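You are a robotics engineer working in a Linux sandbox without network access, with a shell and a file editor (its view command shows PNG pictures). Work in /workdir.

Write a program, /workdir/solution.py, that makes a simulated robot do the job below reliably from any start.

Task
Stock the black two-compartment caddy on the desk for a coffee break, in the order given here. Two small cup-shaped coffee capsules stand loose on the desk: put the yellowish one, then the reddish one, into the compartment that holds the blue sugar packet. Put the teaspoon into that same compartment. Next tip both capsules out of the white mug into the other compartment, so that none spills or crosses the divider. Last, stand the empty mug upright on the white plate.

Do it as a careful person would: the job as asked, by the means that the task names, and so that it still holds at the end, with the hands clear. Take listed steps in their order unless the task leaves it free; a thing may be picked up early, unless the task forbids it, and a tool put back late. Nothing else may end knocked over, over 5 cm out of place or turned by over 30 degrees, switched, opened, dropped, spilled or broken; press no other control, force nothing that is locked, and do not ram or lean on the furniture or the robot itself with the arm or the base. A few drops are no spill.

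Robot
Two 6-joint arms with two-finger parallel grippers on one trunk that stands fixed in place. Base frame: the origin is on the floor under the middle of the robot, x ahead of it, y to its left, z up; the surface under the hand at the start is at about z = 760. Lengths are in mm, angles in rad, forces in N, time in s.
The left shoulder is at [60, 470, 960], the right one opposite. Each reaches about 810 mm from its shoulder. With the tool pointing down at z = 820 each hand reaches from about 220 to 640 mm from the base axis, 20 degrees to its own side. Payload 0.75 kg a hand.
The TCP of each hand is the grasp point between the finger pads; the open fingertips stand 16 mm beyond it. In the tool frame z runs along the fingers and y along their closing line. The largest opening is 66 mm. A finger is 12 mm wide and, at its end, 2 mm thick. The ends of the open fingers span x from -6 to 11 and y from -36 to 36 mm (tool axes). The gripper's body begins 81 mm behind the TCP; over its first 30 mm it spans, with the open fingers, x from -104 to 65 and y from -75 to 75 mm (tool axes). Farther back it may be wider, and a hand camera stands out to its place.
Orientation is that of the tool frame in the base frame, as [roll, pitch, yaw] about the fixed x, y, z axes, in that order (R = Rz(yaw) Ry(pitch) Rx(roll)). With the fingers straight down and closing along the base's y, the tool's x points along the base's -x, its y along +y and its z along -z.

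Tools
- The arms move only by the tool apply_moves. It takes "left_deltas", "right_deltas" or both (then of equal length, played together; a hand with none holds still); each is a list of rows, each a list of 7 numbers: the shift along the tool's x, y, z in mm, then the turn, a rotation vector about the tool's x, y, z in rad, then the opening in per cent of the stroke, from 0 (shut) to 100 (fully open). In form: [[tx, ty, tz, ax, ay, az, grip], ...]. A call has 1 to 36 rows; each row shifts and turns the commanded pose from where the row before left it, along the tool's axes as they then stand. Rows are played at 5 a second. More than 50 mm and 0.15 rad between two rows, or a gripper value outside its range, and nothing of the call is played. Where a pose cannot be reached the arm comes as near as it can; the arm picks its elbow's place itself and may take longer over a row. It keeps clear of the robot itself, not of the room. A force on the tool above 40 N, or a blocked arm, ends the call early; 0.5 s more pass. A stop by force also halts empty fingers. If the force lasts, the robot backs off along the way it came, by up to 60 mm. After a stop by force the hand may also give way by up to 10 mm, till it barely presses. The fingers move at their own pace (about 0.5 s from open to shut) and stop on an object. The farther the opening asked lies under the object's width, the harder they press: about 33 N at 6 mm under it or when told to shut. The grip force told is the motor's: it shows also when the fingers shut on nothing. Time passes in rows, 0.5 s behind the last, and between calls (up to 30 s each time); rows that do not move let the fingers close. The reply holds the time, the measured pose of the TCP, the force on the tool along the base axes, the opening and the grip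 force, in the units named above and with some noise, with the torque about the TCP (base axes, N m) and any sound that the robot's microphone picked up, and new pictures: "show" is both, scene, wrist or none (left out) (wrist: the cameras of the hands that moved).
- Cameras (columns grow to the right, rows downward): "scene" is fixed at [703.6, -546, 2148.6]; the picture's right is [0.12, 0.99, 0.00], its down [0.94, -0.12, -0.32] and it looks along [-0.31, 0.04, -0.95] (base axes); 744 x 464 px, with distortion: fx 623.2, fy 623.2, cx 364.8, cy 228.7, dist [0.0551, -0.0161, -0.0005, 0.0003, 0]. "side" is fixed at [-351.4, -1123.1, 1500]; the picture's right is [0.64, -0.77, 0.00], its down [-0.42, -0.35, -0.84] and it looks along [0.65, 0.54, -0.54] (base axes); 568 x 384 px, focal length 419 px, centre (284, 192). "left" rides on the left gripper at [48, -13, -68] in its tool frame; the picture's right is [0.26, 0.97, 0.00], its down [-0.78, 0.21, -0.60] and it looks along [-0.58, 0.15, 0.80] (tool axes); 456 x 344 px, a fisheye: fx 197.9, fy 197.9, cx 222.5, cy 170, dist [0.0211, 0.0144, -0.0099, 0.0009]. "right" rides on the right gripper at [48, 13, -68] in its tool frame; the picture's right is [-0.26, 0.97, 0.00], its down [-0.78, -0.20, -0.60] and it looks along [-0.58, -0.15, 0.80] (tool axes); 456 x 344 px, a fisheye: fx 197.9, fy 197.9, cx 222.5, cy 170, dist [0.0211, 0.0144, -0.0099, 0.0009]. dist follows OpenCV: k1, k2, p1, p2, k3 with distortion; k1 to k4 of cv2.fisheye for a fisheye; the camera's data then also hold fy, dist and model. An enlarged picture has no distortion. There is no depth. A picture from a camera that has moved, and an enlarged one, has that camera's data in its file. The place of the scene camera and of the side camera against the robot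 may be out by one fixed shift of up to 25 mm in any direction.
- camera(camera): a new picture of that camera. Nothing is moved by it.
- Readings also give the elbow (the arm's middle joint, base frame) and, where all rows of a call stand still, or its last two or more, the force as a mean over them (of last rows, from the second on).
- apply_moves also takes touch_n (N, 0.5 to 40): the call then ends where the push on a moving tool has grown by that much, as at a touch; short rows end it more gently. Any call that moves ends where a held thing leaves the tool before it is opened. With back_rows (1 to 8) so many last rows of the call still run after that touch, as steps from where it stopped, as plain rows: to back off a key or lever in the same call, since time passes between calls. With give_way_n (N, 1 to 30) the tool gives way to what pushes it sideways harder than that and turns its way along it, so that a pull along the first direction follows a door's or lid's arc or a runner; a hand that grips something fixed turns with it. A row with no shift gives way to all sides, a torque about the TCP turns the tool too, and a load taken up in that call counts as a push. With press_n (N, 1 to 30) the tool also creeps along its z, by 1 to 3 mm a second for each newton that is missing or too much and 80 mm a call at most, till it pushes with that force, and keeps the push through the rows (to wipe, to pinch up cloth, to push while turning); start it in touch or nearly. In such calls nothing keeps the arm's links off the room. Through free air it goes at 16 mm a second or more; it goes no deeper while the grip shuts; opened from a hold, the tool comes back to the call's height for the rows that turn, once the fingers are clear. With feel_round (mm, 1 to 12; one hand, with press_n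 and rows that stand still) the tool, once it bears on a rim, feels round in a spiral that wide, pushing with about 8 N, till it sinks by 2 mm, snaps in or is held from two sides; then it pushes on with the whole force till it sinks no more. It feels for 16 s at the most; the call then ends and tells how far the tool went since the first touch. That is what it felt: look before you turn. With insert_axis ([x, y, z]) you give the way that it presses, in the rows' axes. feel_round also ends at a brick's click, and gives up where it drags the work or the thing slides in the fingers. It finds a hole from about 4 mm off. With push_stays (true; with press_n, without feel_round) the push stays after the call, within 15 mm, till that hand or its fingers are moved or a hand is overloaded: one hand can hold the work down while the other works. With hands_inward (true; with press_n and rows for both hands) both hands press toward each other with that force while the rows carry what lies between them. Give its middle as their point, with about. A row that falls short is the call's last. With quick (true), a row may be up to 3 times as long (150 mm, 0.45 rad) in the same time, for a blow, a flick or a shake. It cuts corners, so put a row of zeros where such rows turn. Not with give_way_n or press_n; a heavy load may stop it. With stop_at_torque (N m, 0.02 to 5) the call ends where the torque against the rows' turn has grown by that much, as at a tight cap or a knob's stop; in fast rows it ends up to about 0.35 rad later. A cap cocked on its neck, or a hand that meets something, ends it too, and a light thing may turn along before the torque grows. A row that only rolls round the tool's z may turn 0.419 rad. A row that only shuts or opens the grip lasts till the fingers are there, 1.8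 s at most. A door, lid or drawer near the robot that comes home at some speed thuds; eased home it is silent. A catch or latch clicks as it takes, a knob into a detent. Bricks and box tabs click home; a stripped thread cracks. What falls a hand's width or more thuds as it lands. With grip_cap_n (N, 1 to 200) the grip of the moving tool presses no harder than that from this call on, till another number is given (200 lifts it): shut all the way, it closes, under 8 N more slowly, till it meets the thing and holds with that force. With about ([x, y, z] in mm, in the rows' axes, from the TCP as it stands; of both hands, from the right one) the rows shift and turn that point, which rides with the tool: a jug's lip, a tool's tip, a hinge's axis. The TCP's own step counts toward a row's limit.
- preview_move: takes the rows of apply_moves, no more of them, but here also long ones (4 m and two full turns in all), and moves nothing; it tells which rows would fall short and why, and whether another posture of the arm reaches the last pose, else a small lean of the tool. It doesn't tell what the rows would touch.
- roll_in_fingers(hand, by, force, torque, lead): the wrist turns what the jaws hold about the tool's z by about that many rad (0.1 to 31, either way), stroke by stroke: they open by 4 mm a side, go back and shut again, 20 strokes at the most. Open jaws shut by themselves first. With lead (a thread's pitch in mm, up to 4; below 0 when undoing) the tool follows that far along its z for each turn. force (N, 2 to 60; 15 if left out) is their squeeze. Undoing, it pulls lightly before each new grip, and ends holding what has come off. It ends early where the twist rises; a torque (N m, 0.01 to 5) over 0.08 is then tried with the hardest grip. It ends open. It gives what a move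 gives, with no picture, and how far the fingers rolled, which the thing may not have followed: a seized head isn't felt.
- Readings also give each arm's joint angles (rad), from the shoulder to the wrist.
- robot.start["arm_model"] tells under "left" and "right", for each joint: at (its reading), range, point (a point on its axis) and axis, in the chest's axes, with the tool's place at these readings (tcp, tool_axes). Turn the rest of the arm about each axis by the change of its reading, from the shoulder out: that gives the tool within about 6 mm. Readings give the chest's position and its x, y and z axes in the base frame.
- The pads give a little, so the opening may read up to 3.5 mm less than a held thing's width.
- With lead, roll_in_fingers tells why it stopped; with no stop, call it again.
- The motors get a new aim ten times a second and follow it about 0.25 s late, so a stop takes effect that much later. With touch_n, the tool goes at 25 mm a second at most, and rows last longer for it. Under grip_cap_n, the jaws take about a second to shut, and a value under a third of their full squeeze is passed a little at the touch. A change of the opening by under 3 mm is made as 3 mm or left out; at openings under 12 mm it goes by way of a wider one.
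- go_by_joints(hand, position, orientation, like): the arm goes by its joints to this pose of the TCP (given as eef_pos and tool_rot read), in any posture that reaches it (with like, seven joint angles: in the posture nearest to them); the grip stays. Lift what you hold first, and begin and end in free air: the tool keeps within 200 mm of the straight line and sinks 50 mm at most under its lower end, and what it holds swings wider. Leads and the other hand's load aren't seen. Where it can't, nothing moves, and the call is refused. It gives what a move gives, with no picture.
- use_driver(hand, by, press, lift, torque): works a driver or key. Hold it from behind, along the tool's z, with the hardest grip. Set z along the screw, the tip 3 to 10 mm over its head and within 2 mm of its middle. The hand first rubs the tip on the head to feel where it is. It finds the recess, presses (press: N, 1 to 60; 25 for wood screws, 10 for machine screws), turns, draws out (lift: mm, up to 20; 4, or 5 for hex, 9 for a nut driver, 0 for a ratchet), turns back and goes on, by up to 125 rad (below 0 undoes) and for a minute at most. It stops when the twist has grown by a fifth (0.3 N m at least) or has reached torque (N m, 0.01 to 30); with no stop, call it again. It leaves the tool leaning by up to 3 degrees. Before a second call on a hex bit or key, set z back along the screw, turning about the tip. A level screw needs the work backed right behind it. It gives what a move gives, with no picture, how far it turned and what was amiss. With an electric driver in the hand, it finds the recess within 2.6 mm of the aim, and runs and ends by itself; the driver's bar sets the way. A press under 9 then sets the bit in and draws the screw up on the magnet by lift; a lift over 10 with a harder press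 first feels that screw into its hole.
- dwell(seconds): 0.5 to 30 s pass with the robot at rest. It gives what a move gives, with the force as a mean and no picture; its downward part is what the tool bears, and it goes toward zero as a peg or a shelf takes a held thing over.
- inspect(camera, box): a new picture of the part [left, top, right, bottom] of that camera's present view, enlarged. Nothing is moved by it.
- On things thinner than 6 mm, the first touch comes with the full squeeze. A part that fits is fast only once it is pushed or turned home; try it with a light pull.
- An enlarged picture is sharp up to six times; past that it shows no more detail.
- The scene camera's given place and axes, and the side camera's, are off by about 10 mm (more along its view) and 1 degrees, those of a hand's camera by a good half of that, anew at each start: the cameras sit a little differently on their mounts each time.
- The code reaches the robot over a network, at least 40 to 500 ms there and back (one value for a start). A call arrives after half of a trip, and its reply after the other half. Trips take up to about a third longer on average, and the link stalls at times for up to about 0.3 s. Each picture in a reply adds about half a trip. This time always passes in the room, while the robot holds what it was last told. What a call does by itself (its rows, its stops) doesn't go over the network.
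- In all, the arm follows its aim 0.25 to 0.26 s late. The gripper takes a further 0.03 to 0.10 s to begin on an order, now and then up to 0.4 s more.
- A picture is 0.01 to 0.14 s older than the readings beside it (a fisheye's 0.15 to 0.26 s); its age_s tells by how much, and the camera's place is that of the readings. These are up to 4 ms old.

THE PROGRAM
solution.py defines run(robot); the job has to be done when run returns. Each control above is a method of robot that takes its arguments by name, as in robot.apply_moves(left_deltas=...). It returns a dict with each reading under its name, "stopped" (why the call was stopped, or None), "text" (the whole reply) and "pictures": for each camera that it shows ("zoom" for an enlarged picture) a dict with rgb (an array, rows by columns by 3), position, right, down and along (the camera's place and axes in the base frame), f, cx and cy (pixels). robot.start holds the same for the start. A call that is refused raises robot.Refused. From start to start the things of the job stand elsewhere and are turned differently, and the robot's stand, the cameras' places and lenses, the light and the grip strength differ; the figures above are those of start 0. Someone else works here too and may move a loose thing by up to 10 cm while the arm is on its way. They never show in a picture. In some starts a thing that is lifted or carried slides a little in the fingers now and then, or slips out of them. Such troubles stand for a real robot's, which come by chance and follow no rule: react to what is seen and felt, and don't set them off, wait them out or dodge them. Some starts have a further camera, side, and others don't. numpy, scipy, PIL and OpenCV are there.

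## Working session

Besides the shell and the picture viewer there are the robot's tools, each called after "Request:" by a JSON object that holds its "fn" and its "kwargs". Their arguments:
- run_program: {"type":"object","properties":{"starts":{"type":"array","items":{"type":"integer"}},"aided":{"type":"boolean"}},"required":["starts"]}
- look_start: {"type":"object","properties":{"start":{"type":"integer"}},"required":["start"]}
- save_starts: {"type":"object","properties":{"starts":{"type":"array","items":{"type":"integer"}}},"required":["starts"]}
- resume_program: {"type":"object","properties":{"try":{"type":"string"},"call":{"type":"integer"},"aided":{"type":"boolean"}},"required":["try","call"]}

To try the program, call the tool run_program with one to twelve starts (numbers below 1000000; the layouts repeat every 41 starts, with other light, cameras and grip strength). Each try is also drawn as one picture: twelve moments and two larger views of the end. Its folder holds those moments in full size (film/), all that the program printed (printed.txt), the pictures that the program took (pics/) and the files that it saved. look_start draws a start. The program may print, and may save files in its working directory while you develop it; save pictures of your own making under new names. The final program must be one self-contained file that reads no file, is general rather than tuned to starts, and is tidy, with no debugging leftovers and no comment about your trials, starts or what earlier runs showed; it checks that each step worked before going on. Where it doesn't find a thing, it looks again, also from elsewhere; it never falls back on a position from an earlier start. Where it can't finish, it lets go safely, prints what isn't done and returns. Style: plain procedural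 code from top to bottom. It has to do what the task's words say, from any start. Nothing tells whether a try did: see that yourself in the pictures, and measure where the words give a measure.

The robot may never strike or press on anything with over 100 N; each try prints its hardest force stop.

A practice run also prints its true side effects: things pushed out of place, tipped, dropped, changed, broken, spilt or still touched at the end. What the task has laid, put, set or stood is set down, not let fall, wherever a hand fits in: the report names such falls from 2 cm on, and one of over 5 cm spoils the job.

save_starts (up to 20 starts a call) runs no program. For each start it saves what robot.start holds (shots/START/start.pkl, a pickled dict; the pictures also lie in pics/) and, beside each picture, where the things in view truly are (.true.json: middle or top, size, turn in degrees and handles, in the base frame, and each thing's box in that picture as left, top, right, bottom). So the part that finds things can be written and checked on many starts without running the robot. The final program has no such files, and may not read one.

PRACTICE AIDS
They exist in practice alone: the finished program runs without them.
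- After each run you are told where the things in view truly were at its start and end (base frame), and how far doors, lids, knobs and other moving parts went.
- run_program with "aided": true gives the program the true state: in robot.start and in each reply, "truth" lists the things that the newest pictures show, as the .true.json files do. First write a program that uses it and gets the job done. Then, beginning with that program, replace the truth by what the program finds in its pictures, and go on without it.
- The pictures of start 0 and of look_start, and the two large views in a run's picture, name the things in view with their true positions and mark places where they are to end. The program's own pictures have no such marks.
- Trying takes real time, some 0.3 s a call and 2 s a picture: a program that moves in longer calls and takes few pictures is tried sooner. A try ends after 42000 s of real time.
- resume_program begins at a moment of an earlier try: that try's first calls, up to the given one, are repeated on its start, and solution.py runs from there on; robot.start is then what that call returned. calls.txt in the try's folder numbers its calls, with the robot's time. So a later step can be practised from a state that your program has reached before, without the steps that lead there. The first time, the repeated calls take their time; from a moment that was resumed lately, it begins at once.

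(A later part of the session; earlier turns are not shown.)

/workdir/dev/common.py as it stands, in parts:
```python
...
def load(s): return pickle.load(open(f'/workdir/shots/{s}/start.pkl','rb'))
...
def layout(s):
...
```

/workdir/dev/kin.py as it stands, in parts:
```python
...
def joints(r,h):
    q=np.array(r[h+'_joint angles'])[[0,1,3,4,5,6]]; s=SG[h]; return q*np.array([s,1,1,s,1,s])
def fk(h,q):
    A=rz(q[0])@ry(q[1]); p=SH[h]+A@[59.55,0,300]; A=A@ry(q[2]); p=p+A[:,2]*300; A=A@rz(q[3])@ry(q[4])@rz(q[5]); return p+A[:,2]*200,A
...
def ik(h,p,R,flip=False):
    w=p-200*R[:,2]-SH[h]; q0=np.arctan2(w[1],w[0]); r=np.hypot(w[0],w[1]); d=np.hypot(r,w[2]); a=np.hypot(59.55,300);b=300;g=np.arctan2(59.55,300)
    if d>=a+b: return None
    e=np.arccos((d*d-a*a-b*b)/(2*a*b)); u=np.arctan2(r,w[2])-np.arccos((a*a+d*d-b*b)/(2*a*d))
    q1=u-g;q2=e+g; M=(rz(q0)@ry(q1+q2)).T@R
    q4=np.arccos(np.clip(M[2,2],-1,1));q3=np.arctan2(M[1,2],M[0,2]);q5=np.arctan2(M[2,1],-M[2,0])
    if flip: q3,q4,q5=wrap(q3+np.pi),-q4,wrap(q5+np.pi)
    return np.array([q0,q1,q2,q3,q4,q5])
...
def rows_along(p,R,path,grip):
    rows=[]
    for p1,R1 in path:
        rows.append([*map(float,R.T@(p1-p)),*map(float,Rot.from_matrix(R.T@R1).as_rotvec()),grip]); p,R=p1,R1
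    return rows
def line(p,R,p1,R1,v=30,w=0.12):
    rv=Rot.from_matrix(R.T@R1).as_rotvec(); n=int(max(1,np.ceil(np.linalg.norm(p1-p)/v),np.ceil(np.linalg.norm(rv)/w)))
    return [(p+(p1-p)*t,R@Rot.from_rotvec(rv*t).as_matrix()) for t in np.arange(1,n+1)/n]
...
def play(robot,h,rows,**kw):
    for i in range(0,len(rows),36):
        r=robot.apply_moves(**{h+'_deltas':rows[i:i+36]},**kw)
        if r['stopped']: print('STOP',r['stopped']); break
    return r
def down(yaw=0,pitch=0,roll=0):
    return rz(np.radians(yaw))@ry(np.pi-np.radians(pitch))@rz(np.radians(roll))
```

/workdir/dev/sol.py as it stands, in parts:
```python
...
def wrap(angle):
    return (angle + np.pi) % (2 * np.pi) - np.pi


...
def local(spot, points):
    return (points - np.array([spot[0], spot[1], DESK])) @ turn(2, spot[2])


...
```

```bash
cd /workdir && cat src/20_vision.py
```

```text
# ---------------------------------------------------------------- shapes, each a list of convex parts

def finger_parts(gap):
    """The tapered ends of both fingers, tool frame."""
    end = np.vstack([oblong(-1.7, 8.8, 0, 2, 16), oblong(-19.7, 17.8, 4.5, 23, -34)])
    return [(end + [0, gap / 2, 0]) * [1, side, 1] for side in (-1, 1)]


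def handle_parts():
    a = np.linspace(-np.pi / 2, np.pi / 2, 7)
    cuts = [xyz(42 + np.array([25, 34, 34, 25]) * np.cos(t), [-7, -7, 7, 7],
                52 + np.array([25, 34, 34, 25]) * np.sin(t)) for t in a]
    return [np.vstack(pair) for pair in zip(cuts, cuts[1:])]


SHAPES = {
    "caddy": [np.vstack([rounded(179.5, 129.5, 35, CADDY_RIM - 0.5), rounded(179.5, 129.5, 35, CADDY_RIM - 4.5)]),
              np.vstack([rounded(176, 126, 32, CADDY_RIM - 5), rounded(162.4, 110.6, 28, 0)]),
              np.vstack([oblong(-172, 172, -4, 4, CADDY_RIM), oblong(-100, 100, -4, 4, CADDY_TOP)])],
    "plate": [np.vstack([ring(PLATE_RADIUS, PLATE_RIM), ring(60, 0)])],
    "mug": [np.vstack([ring(MUG_RADIUS, MUG_HEIGHT - 1), ring(38, 3)])] + handle_parts(),
}
TOP = {"caddy": CADDY_RIM, "plate": PLATE_RIM, "mug": MUG_HEIGHT}
PLATFORM = np.vstack([oblong(-200, 180, -625, 625, 835), oblong(-200, 180, -625, 625, 800)])


# ---------------------------------------------------------------- cameras

def project(cam, points):
    """Pixels of points in the base frame."""
    x, y, z = np.moveaxis((points - cam["position"]) @ cam["axes"], -1, 0)
    if cam.get("model") == "fisheye":
        r = np.hypot(x, y) + 1e-9
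        t = np.minimum(np.arctan2(r, z), 1.7)
        scale = t * np.polyval([*cam["dist"][::-1], 1], t * t) / r
        u, v = x * scale, y * scale
    else:
        z = np.maximum(z, 1e-3)
        u, v = np.clip(x / z, -20, 20), np.clip(y / z, -20, 20)
        if "dist" in cam:
            k1, k2, p1, p2, k3 = cam["dist"]
            r2 = np.minimum(u * u + v * v, 2)
            scale = np.polyval([k3, k2, k1, 1], r2)
            u, v = (u * scale + 2 * p1 * u * v + p2 * (r2 + 2 * u * u),
                    v * scale + 2 * p2 * u * v + p1 * (r2 + 2 * v * v))
    return np.stack([cam["cx"] + cam["f"] * u, cam["cy"] + cam.get("fy", cam["f"]) * v], -1)


def nudged(cam, change):
    """The camera shifted by change[:3] and turned by change[3:]."""
    return dict(cam, position=cam["position"] + change[:3], axes=spin(change[3:6]) @ cam["axes"])


def shot_of(picture, source, reply):
    """A picture with what the robot read beside it."""
    axes = Rotation.from_matrix(np.stack([picture[k] for k in ("right", "down", "along")], 1)).as_matrix()
    shot = dict(picture, source=source, axes=axes, position=np.array(picture["position"], float))
    if source in SHOULDER:
        tool = Rotation.from_euler("xyz", reply[source + "_tool_rot"]).as_matrix()
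        shot.update(joints=read_joints(reply, source), gap=reply[source + "_finger_gap"],
                    mount=((shot["position"] - reply[source + "_eef_pos"]) @ tool, tool.T @ axes))
    return shot


def corrected(shot, errors):
    """The shot with its camera where it truly is. A fixed camera's errors are a shift and a turn;
    a hand's are six joint offsets, then the shift and turn of its camera on the mount."""
    error = errors[shot["source"]]
    if shot["source"] not in SHOULDER:
        return nudged(shot, error)
    tcp, tool, _ = forward(shot["source"], shot["joints"] + error[:6])
    return dict(shot, tcp=tcp, tool=tool, position=tcp + tool @ (shot["mount"][0] + error[6:9]),
                axes=tool @ spin(error[9:12]) @ shot["mount"][1])


def sample(image, pixels):
    pixels = np.asarray(pixels, np.float32)
    flat = pixels if pixels.ndim == 3 else pixels[None]
    values = cv2.remap(image, flat[..., 0], flat[..., 1], cv2.INTER_LINEAR)
    return values if pixels.ndim == 3 else values[0]


def outline(eye, part, step):
    """Points on the edges of a convex part that bound it as seen from the eye, clockwise."""
    rays = part - eye
    rays = rays / np.linalg.norm(rays, axis=1, keepdims=True)
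    view = -UP if rays[:, 2].max() < -0.05 else rays.mean(0)
    right = np.cross(view, np.eye(3)[np.argmin(np.abs(view))])
    flat = rays @ np.stack([right, np.cross(view, right)], 1) / np.maximum(rays @ view, 0.01)[:, None]
    return along(part[cv2.convexHull(flat.astype(np.float32) * 1000, returnPoints=False)[:, 0]], step)


def covered(cam, parts):
    """Mask of the pixels that the parts cover."""
    mask = np.zeros(cam["rgb"].shape[:2], np.float32)
    for part in parts:
        edge = outline(cam["position"], part, np.ptp(part, axis=0).max() / 25)
        cv2.fillPoly(mask, [np.round(project(cam, edge) * 8).astype(np.int32)], 1, shift=3)
    return mask


def lens_mask(cam):
    rows, cols = np.indices(cam["rgb"].shape[:2])
    reach = 1.1 * cam["f"] if cam.get("model") == "fisheye" else np.inf
    return (np.hypot(cols - cam["cx"], rows - cam["cy"]) < reach).astype(np.float32)


def open_view(cam):
    """Mask of the pixels where neither the robot nor what it holds hides the room."""
    parts = [PLATFORM]
    if "tool" in cam:
        root = np.vstack([oblong(-22, 20, 3, 25, -32), oblong(-30, 29, 4, 28, -52), oblong(-30, 29, 5, 28, -64)])
        own = finger_parts(cam["gap"]) + [(root + [0, cam["gap"] / 2, 0]) * [1, side, 1] for side in (-1, 1)]
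        parts += [cam["tcp"] + part @ cam["tool"].T for part in own + cam.get("held", [])]
    return cv2.erode(lens_mask(cam) * (1 - covered(cam, parts)), np.ones((7, 7)))


def top_view(cam, centre, half, height, step):
    """The picture laid out on a level plane, with its pixels sorted into soft colour classes.
    Rows run along the base's x, columns along its y."""
    half = np.broadcast_to(half, 2)
    xs, ys = (centre[i] + step * np.arange(-(half[i] // step), half[i] // step + 1) for i in (0, 1))
    points = xyz(xs[:, None], ys[None, :], DESK + height)
    pixels = project(cam, points)
    rgb = sample(cv2.GaussianBlur(cam["rgb"].astype(np.float32), (0, 0), 0.7), pixels)
    seen = (sample(open_view(cam), pixels) > 0.99).astype(np.float32)
    return dict(colours(rgb, seen, cam["rgb"]), points=points, seen=seen, step=step, height=height, cam=cam)


def ramp(value, zero, one):
    return np.clip((value - zero) / (one - zero), 0, 1).astype(np.float32)


def colours(rgb, seen, whole):
    """Colour classes, judged against the desk's wood so that light and colour cast drop out."""
    pool = np.vstack([rgb[seen > 0], whole[::12, ::12].reshape(-1, 3)]) + 6.0
    r, g, b = pool.T
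    orange = pool[(r > 1.15 * g) & (r < 2.3 * g) & (g > 1.25 * b) & (r > 40)]
    wood = np.median(orange, 0) if len(orange) else np.array([160.0, 105, 60])
    r, g, b = np.moveaxis(np.log((rgb + 6) / wood), -1, 0)
    greener, bluer = g - r, b - g
    unlike = ramp(np.hypot(1.6 * greener, bluer), 0.16, 0.38)
    dark = ramp(r, -0.45, -0.8) * unlike
    red = ramp(greener, -0.12, -0.3) * ramp(bluer, 0.1, 0.3)
    yellow = ramp(greener - bluer, 0.15, 0.35) * ramp(greener, 0.08, 0.18) * (1 - dark)
    blue = ramp(np.log((rgb[..., 2] + 6) / (rgb[..., 0] + 6)), 0.15, 0.4) * ramp(bluer - greener, 0.15, 0.3)
    grey = ramp(greener, 0.08, 0.2) * ramp(bluer, 0.05, 0.22) * (1 - yellow) * (1 - blue)
    return dict(rgb=rgb, light=g.astype(np.float32), unlike=unlike, dark=dark, red=red, yellow=yellow,
                blue=blue, grey=grey, white=grey * ramp(g, -0.5, -0.15))


def sketch(view, layers, at, half):
    """How layers of (part, value), given round the point `at`, would look in the top view."""
    n = int(half // view["step"])
    image = np.zeros((2 * n + 1, 2 * n + 1), np.uint8)
    eye = view["cam"]["position"] - [at[0], at[1], DESK]
    for part, value in layers:
        flat = eye[:2] + (part - eye)[:, :2] * ((view["height"] - eye[2]) / np.minimum(part[:, 2:] - eye[2], -5))
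        hull = cv2.convexHull(np.round((flat[:, ::-1] / view["step"] + n) * 16).astype(np.int32))
        cv2.fillConvexPoly(image, hull, value, shift=4)
    return image


def share(view, image, mask):
    """For each place, the mean of the image under the mask; what is hidden counts as undecided."""
    kernel = mask.astype(np.float32) / max(mask.sum(), 1)
    return 0.5 + cv2.filter2D((image - 0.5) * view["seen"], -1, kernel, borderType=cv2.BORDER_CONSTANT)


def surround(view, mask, near, far):
    away = ndimage.distance_transform_edt(~mask) * view["step"]
    return (away > near) & (away <= far)


def best_place(view, score, yaw):
    at = np.unravel_index(np.argmax(score), score.shape)
    return float(score[at]), np.array([*view["points"][at][:2], yaw])


def near(view, centre, half):
    return np.all(np.abs(view["points"][..., :2] - centre[:2]) <= half, -1)


def spot_large(cam, name, centre, half, yaws, seen_from):
    """Rough place of the caddy or the plate by its colour and silhouette: (score, spot)."""
    size, step = (280, 6) if name == "caddy" else (130, 4)
    view = top_view(cam, centre, np.add(half, size), TOP[name], step)
    image = view["dark"] if name == "caddy" else view["white"] * ramp(view["light"], 0.1, 0.3)
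    found = []
    for yaw in yaws:
        mask = sketch(view, [(part @ turn(2, yaw).T, 1) for part in SHAPES[name]], seen_from, size) > 0
        score = ((share(view, image, mask) + share(view, image, surround(view, ~mask, 0, 20))) / 2
                 - share(view, image, surround(view, mask, 0, 4 * step)))
        found.append(best_place(view, score * near(view, centre, half), yaw))
    return max(found, key=lambda f: f[0])


def spot_mug(cam, centre, half):
    """Rough place of the mug by the bright ring of its rim: (score, spot); the yaw is its handle's."""
    view = top_view(cam, centre, np.add(half, 50), MUG_HEIGHT, 2)
    pale = np.log(view["rgb"][..., 2] + 20)
    score = 0
    for direction in ring(0.5, 0, 16)[:, :2]:
        inner, rim, outer = (tuple(-np.round(r * direction).astype(int)) for r in (26, 37.5, 46))
        bright = np.roll(pale, rim, (0, 1))
        stands_out = (0.7 * ramp(bright - np.roll(pale, outer, (0, 1)), 0, 0.3)
                      + 0.3 * ramp(bright - np.roll(pale, inner, (0, 1)), 0, 0.2))
        score = score + stands_out * np.roll(view["white"] * view["seen"], rim, (0, 1)) / 16
    score, spot = best_place(view, cv2.GaussianBlur(score, (0, 0), 0.7) * near(view, centre, half), 0)
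    yaws = np.radians(np.arange(0, 360, 3))
    a = np.linspace(-0.8, 1.3, 12)
    image, rise = edge_image(cam, "mug", 0.7), 0
    for side, weight in ((-14, 1), (-4, -1), (4, -1), (14, 1)):
        arc = xyz(42 + 29.5 * np.cos(a), side, 52 + 30 * np.sin(a))
        rise = rise + weight * sample(image, project(cam, placed(spot, arc @ turn(2, -yaws))))
    spot[2] = yaws[np.argmax(np.clip(rise, -0.2, 0.5).sum(1) + 0.2 * rise.sum(1))]
    return score, spot


def spot_thing(cam, name, centre, half):
    """Rough place of the caddy, the plate or the mug within `half` of `centre`: (score, spot)."""
    if name == "mug":
        return spot_mug(cam, centre, half)
    yaws = np.radians(np.arange(-90, 90, 4)) if name == "caddy" else [0.0]
    _, spot = spot_large(cam, name, centre, half, yaws, centre if np.max(half) < 300 else cam["position"])
    return spot_large(cam, name, spot, 40, yaws, spot)


# ---------------------------------------------------------------- fitting outlines to edges

def in_base(cam, spots, name, points):
    return cam["tcp"] + points @ cam["tool"].T if name == "fingers" else placed(spots[name], points)


def expected_edges(cam, spots, name):
    """Points of a thing's outline that should show against the background: (own frame, pixels, normals)."""
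    fingers = name == "fingers"
    parts = finger_parts(cam["gap"]) if fingers else SHAPES[name]
    eye = (cam["position"] - cam["tcp"]) @ cam["tool"] if fingers else local(spots[name], cam["position"])
    points = [outline(eye, part, 2.0 if fingers else 5.0 if name == "mug" else 9.0) for part in parts]
    ahead = np.vstack([np.roll(p, -1, 0) for p in points])
    points = (np.vstack(points) + ahead) / 2
    pixels = project(cam, in_base(cam, spots, name, points))
    tangent = project(cam, in_base(cam, spots, name, ahead)) - pixels
    normals = tangent[:, ::-1] * [1, -1] / (np.linalg.norm(tangent, axis=1, keepdims=True) + 1e-9)
    if fingers:
        keep = (points[:, 2] > -28) & (sample(lens_mask(cam), pixels) > 0.99)
    else:
        view = open_view(cam)
        things = covered(cam, [placed(spots[n], p) for n in SHAPES if n in spots for p in SHAPES[n]])
        keep = (sample(view * (1 - things), pixels + 3 * normals) > 0.99) & (sample(view, pixels - 3 * normals) > 0.99)
    return points[keep], pixels[keep], normals[keep]


def edge_image(cam, name, blur):
    """An image whose values rise from the thing to the wood round it."""
    r, _, b = np.moveaxis(cam["rgb"].astype(np.float32), -1, 0)
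    image = r - 0.5 * b if name in ("caddy", "fingers") else 0.3 * r - b
    return cv2.GaussianBlur(image, (0, 0), blur) / float(np.percentile(r, 80) + 10)


def find_edges(cam, spots, name, reach):
    """The edges found within `reach` pixels of a thing's expected outline: (name, points, pixels, normals)."""
    points, pixels, normals = expected_edges(cam, spots, name)
    if len(points) == 0:
        return name, points, pixels, normals
    steps = np.arange(-reach - 1, reach + 1.1, 0.25)
    profile = sample(edge_image(cam, name, 0.7), pixels[:, None] + steps[:, None] * normals[:, None])
    slope = ndimage.gaussian_filter1d(profile, 2.5, axis=1, order=1, mode="nearest") * 4
    best = np.argmax(slope * (1 - 0.3 * (steps / (reach + 1)) ** 2), 1)
    keep = (slope[np.arange(len(best)), best] > 0.025) & (np.abs(steps[best]) <= reach)
    return name, points[keep], (pixels + steps[best, None] * normals)[keep], normals[keep]


def misfit(cam, spots, edges):
    """Distances in pixels between found edges and the outlines."""
    return np.concatenate([np.sum((project(cam, in_base(cam, spots, name, points)) - pixels) * normals, 1)
                           for name, points, pixels, normals in edges])


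def solve(residuals, start, spread, scale):
    """Robust least squares for values that are expected within `spread` of zero."""
    def weighed(x):
        r = residuals(x * spread) / scale
        return np.r_[np.sign(r) * np.sqrt(np.log1p(r * r)), 2 * x]
    return least_squares(weighed, start / spread, max_nfev=25, ftol=1e-4, diff_step=None).x * spread


def align(cam, spots):
    """Turn and shift a hand camera till the large things' outlines lie on their edges."""
    tries = np.radians(np.mgrid[-11:12:1.5, -11:12:1.5, -12:13:2].reshape(3, -1).T)
    score = np.zeros(len(tries))
    for name in SHAPES:
        points, _, normals = expected_edges(cam, spots, name)
        if len(points):
            image, view = edge_image(cam, name, 2.0), open_view(cam)
            rays = placed(spots[name], points[::2]) - cam["position"]
            pixels = project(cam, cam["position"] + rays @ spin(tries))
            outer, inner = pixels + 4 * normals[::2], pixels - 4 * normals[::2]
            rise = np.clip(sample(image, outer) - sample(image, inner), -0.1, 0.3)
            score += np.sum(rise * sample(view, outer) * sample(view, inner), 1)
    change = np.r_[0, 0, 0, tries[np.argmax(score)]]
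    for reach in (10, 6, 3):
        edges = [find_edges(nudged(cam, change), spots, name, reach) for name in SHAPES]
        change = solve(lambda x: misfit(nudged(cam, x), spots, edges), change,
                       np.array([30, 30, 30, 0.15, 0.15, 0.15]), reach / 4)
    return nudged(cam, change)


ERROR_SPREAD = {
    "scene": np.r_[15, 15, 25, np.radians([1, 1, 1])],
    "left": np.r_[np.radians([0.4, 0.7, 0.7, 4, 2, 4]), 5, 5, 5, np.radians([0.6, 0.6, 0.6])],
}
ERROR_SPREAD["right"] = ERROR_SPREAD["left"]
SPOT_SPREAD = np.array([100, 100, 0.5])


def adjust(world, shots, edges, sources, names, scale):
    """Fit the errors of the given cameras and the places of the given things to all the edges."""
    errors, spots = world["errors"], world["spots"]
    spread = [ERROR_SPREAD[s] for s in sources] + [SPOT_SPREAD] * len(names)

    def unpack(x):
        values = np.split(x, np.cumsum([len(s) for s in spread]))
        return ({**errors, **dict(zip(sources, values))},
                {**spots, **{n: spots[n] + v for n, v in zip(names, values[len(sources):])}})

    def residuals(x):
        new_errors, new_spots = unpack(x)
        return np.concatenate([misfit(corrected(s, new_errors), new_spots, e) for s, e in zip(shots, edges)])

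    start = np.concatenate([errors[s] for s in sources] + [np.zeros(3)] * len(names))
    world["errors"], world["spots"] = unpack(solve(residuals, start, np.concatenate(spread), scale))


def refine(world, shots, sources, names, reaches, using=tuple(SHAPES)):
    """Search for edges ever closer to the outlines, and fit to them each time."""
    for reach in reaches:
        cams = [corrected(s, world["errors"]) for s in shots]
        edges = [[find_edges(c, world["spots"], n, reach) for n in using if n != "fingers" or "tool" in c]
                 for c in cams]
        adjust(world, shots, edges, sources, names, max(reach / 4, 0.6))


def agreement(world, shot, name):
    """The share of a thing's visible outline that lies on an edge, and the number of such points."""
    cam = corrected(shot, world["errors"])
    good = len(find_edges(cam, world["spots"], name, 1.5)[1])
    return good / max(len(expected_edges(cam, world["spots"], name)[0]), 1), good


def survey(world, shot):
    """Find the caddy, plate and mug anywhere in a picture of the scene camera; tells whether all were found."""
    cam = corrected(shot, world["errors"])
    for name in SHAPES:
        score, spot = spot_thing(cam, name, np.array([400, 0]), [450, 1200])
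        world.setdefault("dbg", {})[name] = score
        if score < 0.35:
            return False
        world["spots"][name] = spot
    refine(world, [shot], ["scene"], list(SHAPES), (8, 4, 2))
    return True
```

```bash
cd /workdir && cat dev/common.py dev/t_cal.py dev/t_scene.py dev/tile.py; cat dev/kin.py; ls runs; ls runs/005_start0 | head; ls shots/0 shots/0/pics
```

```text
import json,pickle,glob,os,sys
import numpy as np, cv2
from scipy.spatial.transform import Rotation as Rot
from scipy.optimize import least_squares
np.set_printoptions(precision=2,suppress=True,linewidth=200)
def load(s): return pickle.load(open(f'/workdir/shots/{s}/start.pkl','rb'))
def truth(s,cam=None):
    th={}
    for f in glob.glob(f'/workdir/shots/{s}/pics/000_{cam or "*"}.true.json'):
        for t in json.load(open(f))['things']:
            th[(t['name'],tuple(t.get('centre',t.get('top'))))]=t
    return list(th.values())
def axes(p): return np.stack([p['right'],p['down'],p['along']],1).astype(float)
def project(p,X,pos=None,R=None):
    pos=np.array(p['position']) if pos is None else pos; R=axes(p) if R is None else R
    d=(np.asarray(X,float)-pos)@R
    x,y,z=d[...,0],d[...,1],d[...,2]
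    m=p.get('model')
    if m=='fisheye':
        r=np.hypot(x,y)+1e-9; t=np.arctan2(r,z); k=p['dist']
        s=t*(1+k[0]*t**2+k[1]*t**4+k[2]*t**6+k[3]*t**8)/r; u,v=x*s,y*s
    else:
        u,v=x/z,y/z
        if m=='radial':
            k1,k2,p1,p2,k3=p['dist']; r2=u*u+v*v; s=1+k1*r2+k2*r2**2+k3*r2**3
            u,v=u*s+2*p1*u*v+p2*(r2+2*u*u), v*s+p1*(r2+2*v*v)+2*p2*u*v
    return np.stack([p['cx']+p['f']*u,p['cy']+p.get('fy',p['f'])*v],-1)
def layout(s):
    T=truth(s); L={}
    cs=[t for t in T if t['name']=='caddy']
    m=[t for t in T if t['name']=='coffee mug'][0]
    if len(cs)==2:
        a,b=[np.array(t['top'][:2]) for t in cs]; yaw=np.radians(cs[0]['yaw']-180); v=np.array([-np.sin(yaw),np.cos(yaw)]); c=(a+b)/2
    else:
        yaw=np.radians(cs[0]['yaw']-180); v=np.array([-np.sin(yaw),np.cos(yaw)]); c=np.array(cs[0]['top'][:2])-58.5*v
    yaw=(yaw+np.pi)%(2*np.pi)-np.pi
    L['caddy']=np.r_[c,yaw]; my=np.radians(m['yaw']); L['mug']=np.r_[np.array(m['centre'][:2])-18.5*np.array([np.cos(my),np.sin(my)]),my]
    L['plate']=np.array([t for t in T if t['name']=='used plate'][0]['centre'][:2])
    L['caps']=[np.array(t['centre'][:2]) for t in T if t['name']=='coffee capsule' and t['centre'][2]<777]
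    t=[t for t in T if t['name']=='teaspoon'][0]; L['spoon']=np.r_[t['centre'][:2],np.radians(t['yaw'])]
    L['T']=T
    return L
from common import *
import sol as S,time
from t_scene import new
def draw(w,sh,reach=2,k=2):
    c=S.corrected(sh,w['errors']);im=cv2.resize((255*(sh['rgb'][:,:,::-1]/255.)**.7).astype(np.uint8),None,fx=k,fy=k,interpolation=cv2.INTER_CUBIC)
    for n in list(S.SHAPES)+(['fingers'] if 'tool' in c else []):
        for u in S.expected_edges(c,w['spots'],n)[1]: cv2.circle(im,tuple(int(a) for a in (u+.5)*k),1,(0,0,255),-1)
        for u in S.find_edges(c,w['spots'],n,reach)[2]: cv2.circle(im,tuple(int(a) for a in (u+.5)*k),0,(0,255,0),-1)
    return im
def cal(w,sc,shots):
    edges=[[S.find_edges(S.corrected(sc,w['errors']),w['spots'],n,2) for n in S.SHAPES]]
    for sh in shots:
        c=S.align(S.corrected(sh,w['errors']),w['spots']);edges.append([S.find_edges(c,w['spots'],n,3) for n in S.SHAPES])
    S.adjust(w,[sc]+shots,edges,['scene','right'],list(S.SHAPES),5)
    S.refine(w,[sc]+shots,['scene','right'],list(S.SHAPES),(6,3,2))
if __name__=='__main__':
  for s in (0,15,21):
    log=pickle.load(open(f'/workdir/runs/005_start{s}/log.pkl','rb'));L=layout(s);w=new()
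    sc=S.shot_of(log[0]['pictures']['scene'],'scene',log[0]);S.survey(w,sc)
    al=[S.shot_of(r['pictures']['right'],'right',r) for r in log]
    t=time.time();cal(w,sc,[al[i] for i in (2,4,7,11,18,28,30)]);print(time.time()-t)
    for k in range(2):
        e=w['errors']['right'];print(s,np.degrees(e[:6]),e[6:9],np.degrees(e[9:]),[(w['spots'][n][:2]-L[n][:2]).round(1) for n in S.SHAPES],np.degrees(w['spots']['caddy'][2]-L['caddy'][2]).round(1))
        print(np.array([[S.agreement(w,sh,n)[0] for sh in al] for n in ['caddy']]).round(1))
        if k==0: S.refine(w,[sc]+al,['scene','right'],list(S.SHAPES),(3,2))
    pickle.dump((w,sc,al),open(f'/tmp/cal{s}.pkl','wb'))
  cv2.imwrite('../pics/m1.png',np.vstack([np.hstack([draw(w,al[i],k=1.7) for i in ii]) for ii in ((4,13),(18,31))]))
from common import *
import sol as S,time
def new(): return dict(errors={'scene':np.zeros(6),'left':np.zeros(12),'right':np.zeros(12)},spots={})
if __name__=='__main__':
  for s in range(0,60):
    d=load(s);L=layout(s);w=new();t=time.time();sh=S.shot_of(d['pictures']['scene'],'scene',d)
    ok=S.survey(w,sh);sp=w['spots']
    if not ok: print(s,'FAIL',w['dbg']);continue
    f=lambda c,p:S.local(c,np.r_[p[:2],760])[:2]
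    print(s,np.array(list(w['dbg'].values())),(sp['caddy']-L['caddy'])[:2].round(),np.degrees(sp['caddy'][2]-L['caddy'][2]).round(1),[(f(sp['caddy'],sp[n])-f(L['caddy'],L[n])).round().tolist() for n in('plate','mug')],np.degrees(S.wrap(sp['mug'][2]-L['mug'][2])).round(),np.array([S.agreement(w,sh,n)[0] for n in S.SHAPES]),round(time.time()-t,1))
import sys,cv2,numpy as np,os
out=sys.argv[1]; n=int(sys.argv[2]); sc=float(sys.argv[3]); fs=sys.argv[4:]
ims=[cv2.imread(f) for f in fs]
ims=[cv2.resize(i,None,fx=sc,fy=sc,interpolation=cv2.INTER_AREA if sc<1 else cv2.INTER_CUBIC) for i in ims]
g=float(os.environ.get('G',1))
H=max(i.shape[0] for i in ims);W=max(i.shape[1] for i in ims)
o=np.zeros((H*((len(ims)+n-1)//n),W*n,3),np.uint8)
for k,i in enumerate(ims):
    i=(255*(i/255.)**g).astype(np.uint8)
    cv2.putText(i,os.path.basename(fs[k])[:-4],(3,14),0,0.45,(0,255,255),1)
    o[k//n*H:k//n*H+i.shape[0],k%n*W:k%n*W+i.shape[1]]=i
cv2.imwrite(out,o)
import numpy as np
from scipy.spatial.transform import Rotation as Rot
SH={'left':np.array([60.,470,960]),'right':np.array([60.,-470,960])}
SG={'left':-1,'right':1}
LO=np.array([-3.054,-1.815,0.035,-3.054,-1.832,-3.054]);HI=np.array([3.054,1.221,3.106,3.054,2.199,3.054])
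def rz(a): c,s=np.cos(a),np.sin(a); return np.array([[c,-s,0],[s,c,0],[0,0,1.]])
def ry(a): c,s=np.cos(a),np.sin(a); return np.array([[c,0,s],[0,1.,0],[-s,0,c]])
def rx(a): c,s=np.cos(a),np.sin(a); return np.array([[1.,0,0],[0,c,-s],[0,s,c]])
def joints(r,h):
    q=np.array(r[h+'_joint angles'])[[0,1,3,4,5,6]]; s=SG[h]; return q*np.array([s,1,1,s,1,s])
def fk(h,q):
    A=rz(q[0])@ry(q[1]); p=SH[h]+A@[59.55,0,300]; A=A@ry(q[2]); p=p+A[:,2]*300; A=A@rz(q[3])@ry(q[4])@rz(q[5]); return p+A[:,2]*200,A
def wrap(a): return (a+np.pi)%(2*np.pi)-np.pi
def ik(h,p,R,flip=False):
    w=p-200*R[:,2]-SH[h]; q0=np.arctan2(w[1],w[0]); r=np.hypot(w[0],w[1]); d=np.hypot(r,w[2]); a=np.hypot(59.55,300);b=300;g=np.arctan2(59.55,300)
    if d>=a+b: return None
    e=np.arccos((d*d-a*a-b*b)/(2*a*b)); u=np.arctan2(r,w[2])-np.arccos((a*a+d*d-b*b)/(2*a*d))
    q1=u-g;q2=e+g; M=(rz(q0)@ry(q1+q2)).T@R
    q4=np.arccos(np.clip(M[2,2],-1,1));q3=np.arctan2(M[1,2],M[0,2]);q5=np.arctan2(M[2,1],-M[2,0])
    if flip: q3,q4,q5=wrap(q3+np.pi),-q4,wrap(q5+np.pi)
    return np.array([q0,q1,q2,q3,q4,q5])
def pose(r,h): return np.array(r[h+'_eef_pos']),Rot.from_euler('xyz',r[h+'_tool_rot']).as_matrix()
def rows_along(p,R,path,grip):
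    rows=[]
    for p1,R1 in path:
        rows.append([*map(float,R.T@(p1-p)),*map(float,Rot.from_matrix(R.T@R1).as_rotvec()),grip]); p,R=p1,R1
    return rows
def line(p,R,p1,R1,v=30,w=0.12):
    rv=Rot.from_matrix(R.T@R1).as_rotvec(); n=int(max(1,np.ceil(np.linalg.norm(p1-p)/v),np.ceil(np.linalg.norm(rv)/w)))
    return [(p+(p1-p)*t,R@Rot.from_rotvec(rv*t).as_matrix()) for t in np.arange(1,n+1)/n]
def jline(h,q,q1):
    n=int(np.ceil(max(np.abs(q1-q)[:3].sum()/0.05,np.abs(q1-q).sum()/0.13,1)))
    return [fk(h,q+(q1-q)*t) for t in np.arange(1,n+1)/n]
def play(robot,h,rows,**kw):
    for i in range(0,len(rows),36):
        r=robot.apply_moves(**{h+'_deltas':rows[i:i+36]},**kw)
        if r['stopped']: print('STOP',r['stopped']); break
    return r
def down(yaw=0,pitch=0,roll=0):
    return rz(np.radians(yaw))@ry(np.pi-np.radians(pitch))@rz(np.radians(roll))
004_start9
005_start0
005_start15
005_start21
006_start13
007_start13
008_start13
009_start13
calls.txt
film
film.png
log.pkl
pics
printed.txt
sfm.pkl
solution.py
shots/0:
pics
start.pkl

shots/0/pics:
000_left.json
000_left.png
000_left.true.json
000_right.json
000_right.png
000_right.true.json
000_scene.json
000_scene.png
000_scene.true.json
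000_side.json
000_side.png
000_side.true.json
```

View /workdir/start0/pics/000_scene.png

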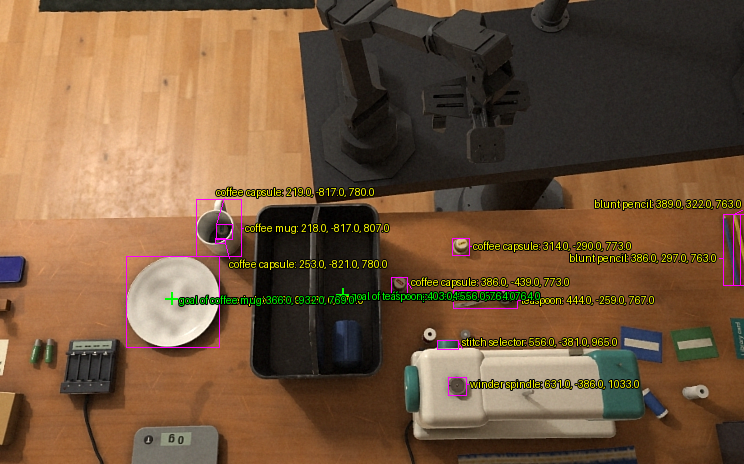

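```bash
cd /workdir/dev && cat > lay.py <<'E'
from common import *
import sol as S
for s in range(41):
    L=layout(s);c=L['caddy'];f=lambda p:S.local(c,np.r_[p[:2],760])[:2].round().astype(int).tolist()
    print(s,c[:2].round().astype(int).tolist(),int(np.degrees(c[2])),'caps',[f(p) for p in L['caps']],'sp',f(L['spoon']),int(np.degrees(S.wrap(L['spoon'][2]-c[2]))),'mug',int(np.degrees(S.wrap(L['mug'][2]-c[2]))),'pl',f(L['plate']))
E
python3 lay.py; cat p5.py; cat ../shots/0/pics/000_scene.true.json | python3 -c "
import json,sys
d=json.load(sys.stdin)
for t in d['things']: print({k:v for k,v in t.items() if k!='box'})"
```

```text
0 [397, -614] -6 caps [[-116, 314], [-29, 173]] sp [10, 358] 99 mug -180 pl [2, -319]
1 [508, -688] -49 caps [[-121, 228], [-11, 179]] sp [-136, 335] -150 mug -180 pl [2, -320]
2 [426, -526] -2 caps [[-143, 249], [5, 351]] sp [-53, 331] 89 mug -180 pl [-3, -320]
3 [432, -20] 1 caps [[-89, 230], [-8, 231]] sp [-66, 283] -178 mug -179 pl [-118, -384]
4 [520, -740] -48 caps [[-10, 175], [34, 252]] sp [-175, 360] 89 mug -180 pl [-66, -403]
5 [438, -512] 0 caps [[-76, 340], [-108, 216]] sp [16, 380] 114 mug -180 pl [2, -320]
6 [418, -510] -4 caps [[-101, 167], [23, 198]] sp [-8, 389] 139 mug -180 pl [0, -320]
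7 [441, -558] -6 caps [[-142, 243], [-40, 222]] sp [-61, 364] -130 mug -180 pl [2, -321]
8 [374, -808] -48 caps [[0, 300], [-52, 239]] sp [-180, 249] 77 mug -180 pl [27, -305]
9 [407, -136] 0 caps [[-105, 251], [6, 357]] sp [-112, 358] -71 mug -180 pl [-1, -320]
10 [406, -84] -2 caps [[-145, 204], [-141, 269]] sp [-65, 335] 73 mug -180 pl [2, -320]
11 [542, -704] -40 caps [[-111, 308], [-19, 183]] sp [-18, 333] 58 mug -180 pl [19, -296]
12 [414, -808] -51 caps [[-148, 223], [-22, 191]] sp [-5, 354] -36 mug -180 pl [-106, -381]
13 [418, -506] -4 caps [[-25, 243], [-169, 209]] sp [-134, 286] 15 mug -180 pl [1, -320]
14 [474, -764] -52 caps [[-185, 187], [-32, 199]] sp [-108, 438] -31 mug -180 pl [-93, -407]
15 [395, -553] -2 caps [[-117, 314], [20, 214]] sp [-30, 407] -8 mug -180 pl [34, -249]
16 [478, -774] -40 caps [[-81, 225], [20, 354]] sp [-129, 387] 149 mug -180 pl [-1, -320]
17 [512, -707] -38 caps [[-98, 193], [-25, 250]] sp [-41, 417] 95 mug -180 pl [33, -295]
18 [471, -708] -52 caps [[-138, 196], [-4, 328]] sp [-79, 333] -102 mug -180 pl [3, -321]
19 [439, -757] -48 caps [[-74, 308], [35, 226]] sp [-171, 282] 94 mug -180 pl [1, -320]
20 [489, -460] 4 caps [[28, 172], [-33, 166]] sp [-12, 430] -128 mug -180 pl [35, -282]
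21 [411, -598] -4 caps [[-134, 263], [28, 245]] sp [-23, 368] 27 mug -180 pl [15, -282]
22 [462, -595] 3 caps [[-87, 169], [-50, 242]] sp [-113, 417] 142 mug 180 pl [29, -250]
23 [416, -36] 0 caps [[-96, 230], [22, 187]] sp [-112, 361] -169 mug -180 pl [30, -306]
24 [443, -542] -4 caps [[-133, 226], [-76, 224]] sp [-66, 360] -51 mug -180 pl [27, -261]
25 [428, -734] -49 caps [[-150, 210], [-30, 167]] sp [-40, 339] 158 mug -180 pl [-85, -429]
26 [407, -16] 0 caps [[-98, 242], [-50, 168]] sp [26, 389] 80 mug -180 pl [-70, -428]
27 [460, -25] 5 caps [[-140, 207], [34, 261]] sp [-59, 355] -152 mug -179 pl [2, -320]
28 [414, -522] -6 caps [[-160, 182], [33, 210]] sp [-106, 392] -176 mug -180 pl [40, -295]
29 [421, -510] -4 caps [[-149, 170], [4, 233]] sp [-115, 358] 9 mug -180 pl [-87, -381]
30 [428, -124] 1 caps [[-82, 177], [8, 248]] sp [-34, 400] 168 mug -179 pl [2, -320]
31 [430, -843] -38 caps [[-141, 273], [-50, 310]] sp [-65, 434] -39 mug -180 pl [-82, -412]
32 [490, -763] -40 caps [[-171, 183], [27, 217]] sp [-48, 325] -65 mug -180 pl [35, -286]
33 [428, -520] -4 caps [[-7, 163], [-33, 252]] sp [-75, 317] -174 mug -180 pl [22, -297]
34 [458, -50] 4 caps [[-139, 187], [35, 324]] sp [-72, 356] -126 mug -180 pl [2, -320]
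35 [496, -740] -51 caps [[-138, 225], [1, 160]] sp [-116, 327] 155 mug -180 pl [2, -320]
36 [437, -530] -2 caps [[-3, 267], [-21, 178]] sp [-173, 240] -74 mug -180 pl [-2, -320]
37 [503, -743] -38 caps [[-127, 232], [39, 245]] sp [-71, 412] 54 mug -180 pl [-2, -320]
38 [452, -46] 4 caps [[-132, 258], [-33, 226]] sp [-117, 340] 162 mug -180 pl [35, -276]
39 [454, -739] -45 caps [[-98, 269], [-107, 182]] sp [-107, 390] 52 mug -180 pl [31, -306]
40 [418, -142] 0 caps [[-172, 236], [-45, 226]] sp [-118, 324] -14 mug -180 pl [24, -293]
def run(robot):
    r=robot.start; h='right'
    st=dict(r=r,cmd=pose(r,h),g=100)
    f=open('log.txt','w')
    def mug(): return [t for t in st['r']['truth'] if t['name']=='coffee mug'][0]
    def show(tag):
        r=st['r']; m=mug()
        print(f"{tag}:g{r['right_finger_gap']},F{r['right_gripper_force']:.0f},z{m['foot_top_z'][0]:.0f},t{m['tilt']}",file=f,end=' | ',flush=True)
    def go(path,**kw):
        st['r']=play(robot,h,rows_along(*st['cmd'],path,st['g']),**kw); st['cmd']=pose(st['r'],h) if st['r']['stopped'] else path[-1]
    def lin(p,R,v=20,**kw): go(line(*st['cmd'],p,R,v),**kw)
    def jn(q): go(jline(h,joints(st['r'],h),q))
    def handle(b,a,deep):
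        GR=ry(np.pi+np.radians(b))@rz(np.pi); a=np.radians(a); return np.array([42+29.5*np.cos(a),0,52+30*np.sin(a)])+deep*GR[:,2],GR
    V=[('rim0',np.array([0,-38,85.]),ry(np.pi)@rz(np.pi)),('h35d-3',*handle(35,53,-3)),('h35d-9',*handle(35,53,-9)),('h35d5',*handle(35,53,5)),('h35top',*handle(35,68,0)),('h10out',*handle(10,20,-3)),('h55top',*handle(55,60,-6))]
    for k,(name,Gp,GR) in enumerate(V):
        m=mug(); A=rz(np.radians(m['yaw'])); o=np.array([*m['centre'][:2],760])-18.5*A[:,0]
        if m['tilt']>3: break
        p,R=o+A@Gp,A@GR
        st['g']=60; print('\n'+name,file=f,end=' ')
        if k==0: jn(ik(h,p+[0,0,200],R))
        lin(p+[0,0,80],R); lin(p,R,8,grip_cap_n=200)
        print(((pose(st['r'],h)[0]-p)@R).round(),file=f,end=' ')
        st['g']=0; go([st['cmd']]*3); show('shut')
        lin(p+[0,0,25],R,5,show='wrist'); robot.camera(camera='scene'); go([st['cmd']]); show('lift')
        for F in (24,20,17,14,11,8,6):
            go([st['cmd']]*3,grip_cap_n=F); show(F)
            if mug()['foot_top_z'][0]<=760.5: break
        lin(p,R,5); st['g']=60; go([st['cmd']]*3); lin(p+[0,0,80],R,10); robot.camera(camera='scene'); go([st['cmd']])
{'name': 'coffee capsule', 'centre': [314.0, -290.0, 773.0], 'size': [34.0, 32.0, 27.0], 'yaw': 103.0, 'tilt': 0, 'foot_top_z': [760.0, 787.0]}
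{'name': 'caddy', 'top': [403.0, -556.0, 764.0], 'size': [316.0, 99.0], 'yaw': 174.0}
{'name': 'coffee capsule', 'centre': [386.0, -439.0, 773.0], 'size': [34.0, 32.0, 27.0], 'yaw': 45.0, 'tilt': 0, 'foot_top_z': [760.0, 787.0]}
{'name': 'teaspoon', 'centre': [444.0, -259.0, 767.0], 'size': [140.0, 29.0, 14.0], 'yaw': 93.0, 'tilt': 0, 'foot_top_z': [760.0, 774.0], 'handles': [[445.0, -278.0, 767.0]]}
{'name': 'coffee mug', 'centre': [218.0, -817.0, 807.0], 'size': [116.0, 78.0, 95.0], 'yaw': 174.0, 'tilt': 0, 'foot_top_z': [760.0, 855.0], 'handles': [[165.0, -812.0, 815.0]]}
{'name': 'caddy', 'top': [391.0, -672.0, 764.0], 'size': [316.0, 99.0], 'yaw': 174.0}
{'name': 'coffee capsule', 'centre': [253.0, -821.0, 780.0], 'size': [34.0, 32.0, 27.0], 'yaw': 174.0, 'tilt': 0, 'foot_top_z': [767.0, 794.0]}
{'name': 'coffee capsule', 'centre': [219.0, -817.0, 780.0], 'size': [34.0, 32.0, 27.0], 'yaw': 174.0, 'tilt': 0, 'foot_top_z': [767.0, 794.0]}
{'name': 'used plate', 'centre': [366.0, -932.0, 770.0], 'size': [200.0, 197.0, 20.0], 'yaw': 174.0, 'tilt': 0, 'foot_top_z': [760.0, 780.0]}
{'name': 'sharpener crank', 'centre': [386.0, 398.0, 801.0], 'handles': [[386.0, 391.0, 790.0]], 'moves': 'turns', 'axis': [0.1, 1.0, 0.0], 'pivot': [388.0, 416.0, 835.0], 'now': 0.0, 'shut_open': [0.0, 360.0]}
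{'name': 'shavings drawer', 'centre': [378.0, 453.0, 780.0], 'handles': [[334.0, 458.0, 779.0]], 'moves': 'slides', 'axis': [-1.0, 0.1, 0.0], 'now': 0.0, 'shut_open': [0.0, 60.0]}
{'name': 'stitch selector', 'centre': [556.0, -381.0, 965.0], 'handles': [[554.0, -381.0, 965.0]], 'moves': 'turns', 'axis': [1.0, -0.1, 0.0], 'pivot': [565.0, -382.0, 965.0], 'now': 0.0, 'shut_open': [0.0, 70.0]}
{'name': 'winder spindle', 'centre': [631.0, -386.0, 1033.0], 'moves': 'turns', 'axis': [0.0, 0.0, 1.0], 'pivot': [631.0, -386.0, 1030.0], 'now': 0.0, 'shut_open': [0.0, 360.0]}
{'name': 'blunt pencil', 'centre': [389.0, 322.0, 763.0], 'size': [164.0, 7.0, 7.0], 'yaw': 175.0, 'tilt': 0, 'foot_top_z': [760.0, 767.0]}
{'name': 'blunt pencil', 'centre': [386.0, 297.0, 763.0], 'size': [164.0, 7.0, 7.0], 'yaw': 174.0, 'tilt': 0, 'foot_top_z': [760.0, 767.0]}
```

```bash
cd /workdir && ls keep/004 keep/006; cat dev/p3.py
```

```text
keep/004:
000_left.json
000_left.png
000_right.json
000_right.png
000_scene.json
000_scene.png
000_side.json
000_side.png
001_zoom.json
001_zoom.png
002_zoom.json
002_zoom.png
003_zoom.json
003_zoom.png
004_zoom.json
004_zoom.png
005_zoom.json
005_zoom.png
006_zoom.json
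006_zoom.png
030_right.json
030_right.png
031_zoom.json
031_zoom.png
032_right.json
032_right.png
033_zoom.json
033_zoom.png

keep/006:
000_left.json
000_left.png
000_right.json
000_right.png
000_scene.json
000_scene.png
000_side.json
000_side.png
001_zoom.json
001_zoom.png
002_zoom.json
002_zoom.png
003_zoom.json
003_zoom.png
004_zoom.json
004_zoom.png
005_zoom.json
005_zoom.png
009_zoom.json
009_zoom.png
013_zoom.json
013_zoom.png
015_zoom.json
015_zoom.png
018_zoom.json
018_zoom.png
import pickle
def proj(p,X):
    d=np.array(X,float)-p['position']
    return np.array([p['cx']+p['f']*d@p['right']/(d@p['along']), p['cy']+p['f']*d@p['down']/(d@p['along'])]),d@p['along']
def run(robot):
    r=robot.start; s=r; h='right'; log=[]
    def zoom(cam,X,mm):
        u,z=proj(s['pictures'][cam],X); hh=mm*s['pictures'][cam]['f']/z
        H,W=s['pictures'][cam]['rgb'].shape[:2]
        z=robot.inspect(camera=cam,box=[max(0,int(u[0]-hh*1.5)),max(0,int(u[1]-hh)),min(W,int(u[0]+hh*1.5)),min(H,int(u[1]+hh))])
        log.append((r,z))
    T={t['name']:t for t in s['truth']}
    c=np.mean([t['top'] for t in s['truth'] if t['name']=='caddy'],0)+[0,0,90]
    zoom('side',c,150);zoom('side',T['coffee mug']['centre'],70); zoom('side',T['teaspoon']['centre'],60)
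    zoom('scene',c,220);zoom('scene',T['coffee mug']['centre'],80)
    p=np.array([400,-720,1130.])
    v=s['pictures']['scene']['position']-p; v/=np.linalg.norm(v)
    z=np.array([.3,-1,0]); z-=v*(z@v); z/=np.linalg.norm(z)
    for R,g in [(np.stack([-v,np.cross(z,-v),z],1),100),(np.stack([np.cross(v,z),v,z],1),100),(np.stack([v,np.cross(z,v),z],1),100),(np.stack([v,np.cross(z,v),z],1),0)]:
        q=joints(r,h); q1=ik(h,p+70*z,R)
        if q1 is None or (q1<LO).any() or (q1>HI).any(): print('skip',p,q1); continue
        p0,R0=pose(r,h)
        r=play(robot,h,rows_along(p0,R0,jline(h,q,q1),g))
        p0,R0=pose(r,h)
        zoom('scene',p0-R0[:,2]*80,110)
    pickle.dump(log,open('log.pkl','wb'))
```

```bash
cd /workdir && G=0.8 python3 dev/tile.py pics/t.png 3 0.7 keep/004/00[1-6]_zoom.png keep/004/030_right.png keep/004/031_zoom.png keep/004/033_zoom.png
```

```text
(no output)
```

View /workdir/pics/t.png

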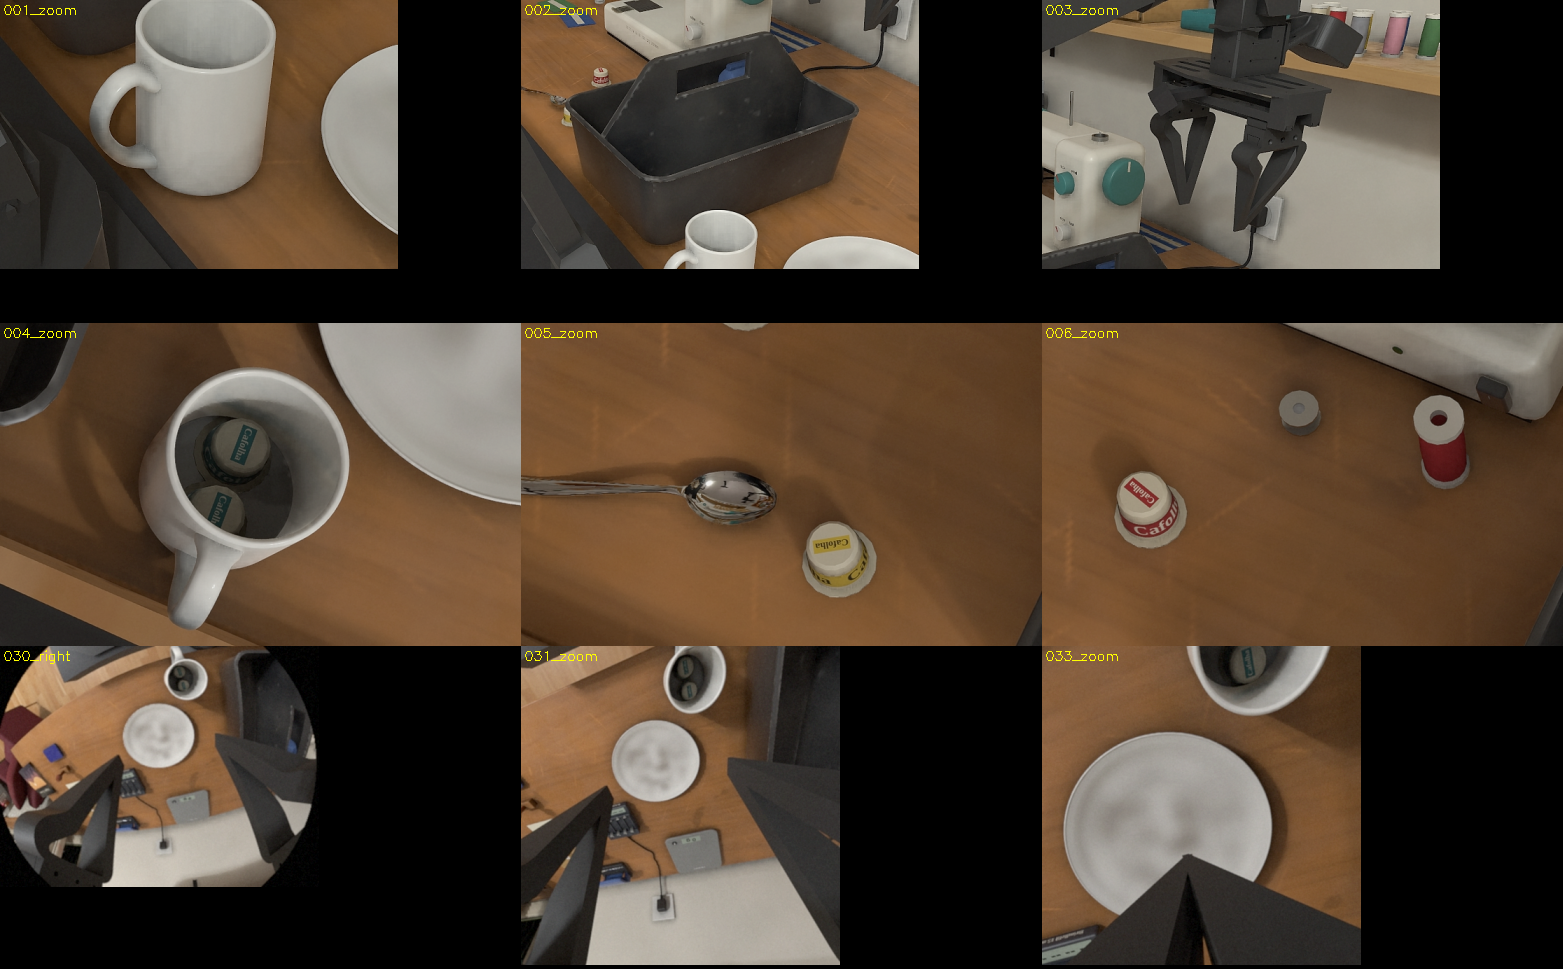

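```bash
cd /workdir && cat > dev/p6.py <<'E'
import pickle
def run(robot):
    r=robot.start; h='right'; log=[]
    f=open('log.txt','w')
    print(robot.preview_move(right_deltas=[[0,0,0,0,0,0,100]]),file=f)
    rng=np.random.default_rng(0)
    for p,R in ((np.array([380,-420,1040.]),down(0,0)),(np.array([640,-600,1040.]),down(0,25))):
        r=robot.go_by_joints(hand=h,position=p.tolist(),orientation=Rot.from_matrix(R).as_euler('xyz').tolist(),like=r['right_joint angles'])
        print(r['text'],file=f)
        q0=ik(h,p,R); cmd=(p,R); q=q0.copy()
        log.append((q,joints(r,h),r['time'],r['right_wrist_force']))
        for k in range(60):
            if k%6==0: q=q0+rng.uniform(-1,1,6)*[.04,.03,.03,.06,.06,.06]
            elif k%6 in(1,): q=q
            else: q=q+rng.normal(0,1,6)*[.006,.006,.006,.012,.012,.012]
            path=line(*cmd,*fk(h,q),15,.05)
            r=play(robot,h,rows_along(*cmd,path,100)); cmd=path[-1]
            log.append((q,joints(r,h),r['time'],r['right_wrist_force']))
    print(r['text'],r.keys(),file=f)
    print(robot.preview_move(right_deltas=[[0,0,300,0,0,0,100]]),file=f)
    c=robot.camera(camera='right');print(c['text'],c.keys(),file=f)
    pickle.dump(log,open('log.pkl','wb'))
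E
cat dev/kin.py dev/p6.py > solution.py
```

```text
(no output)
```

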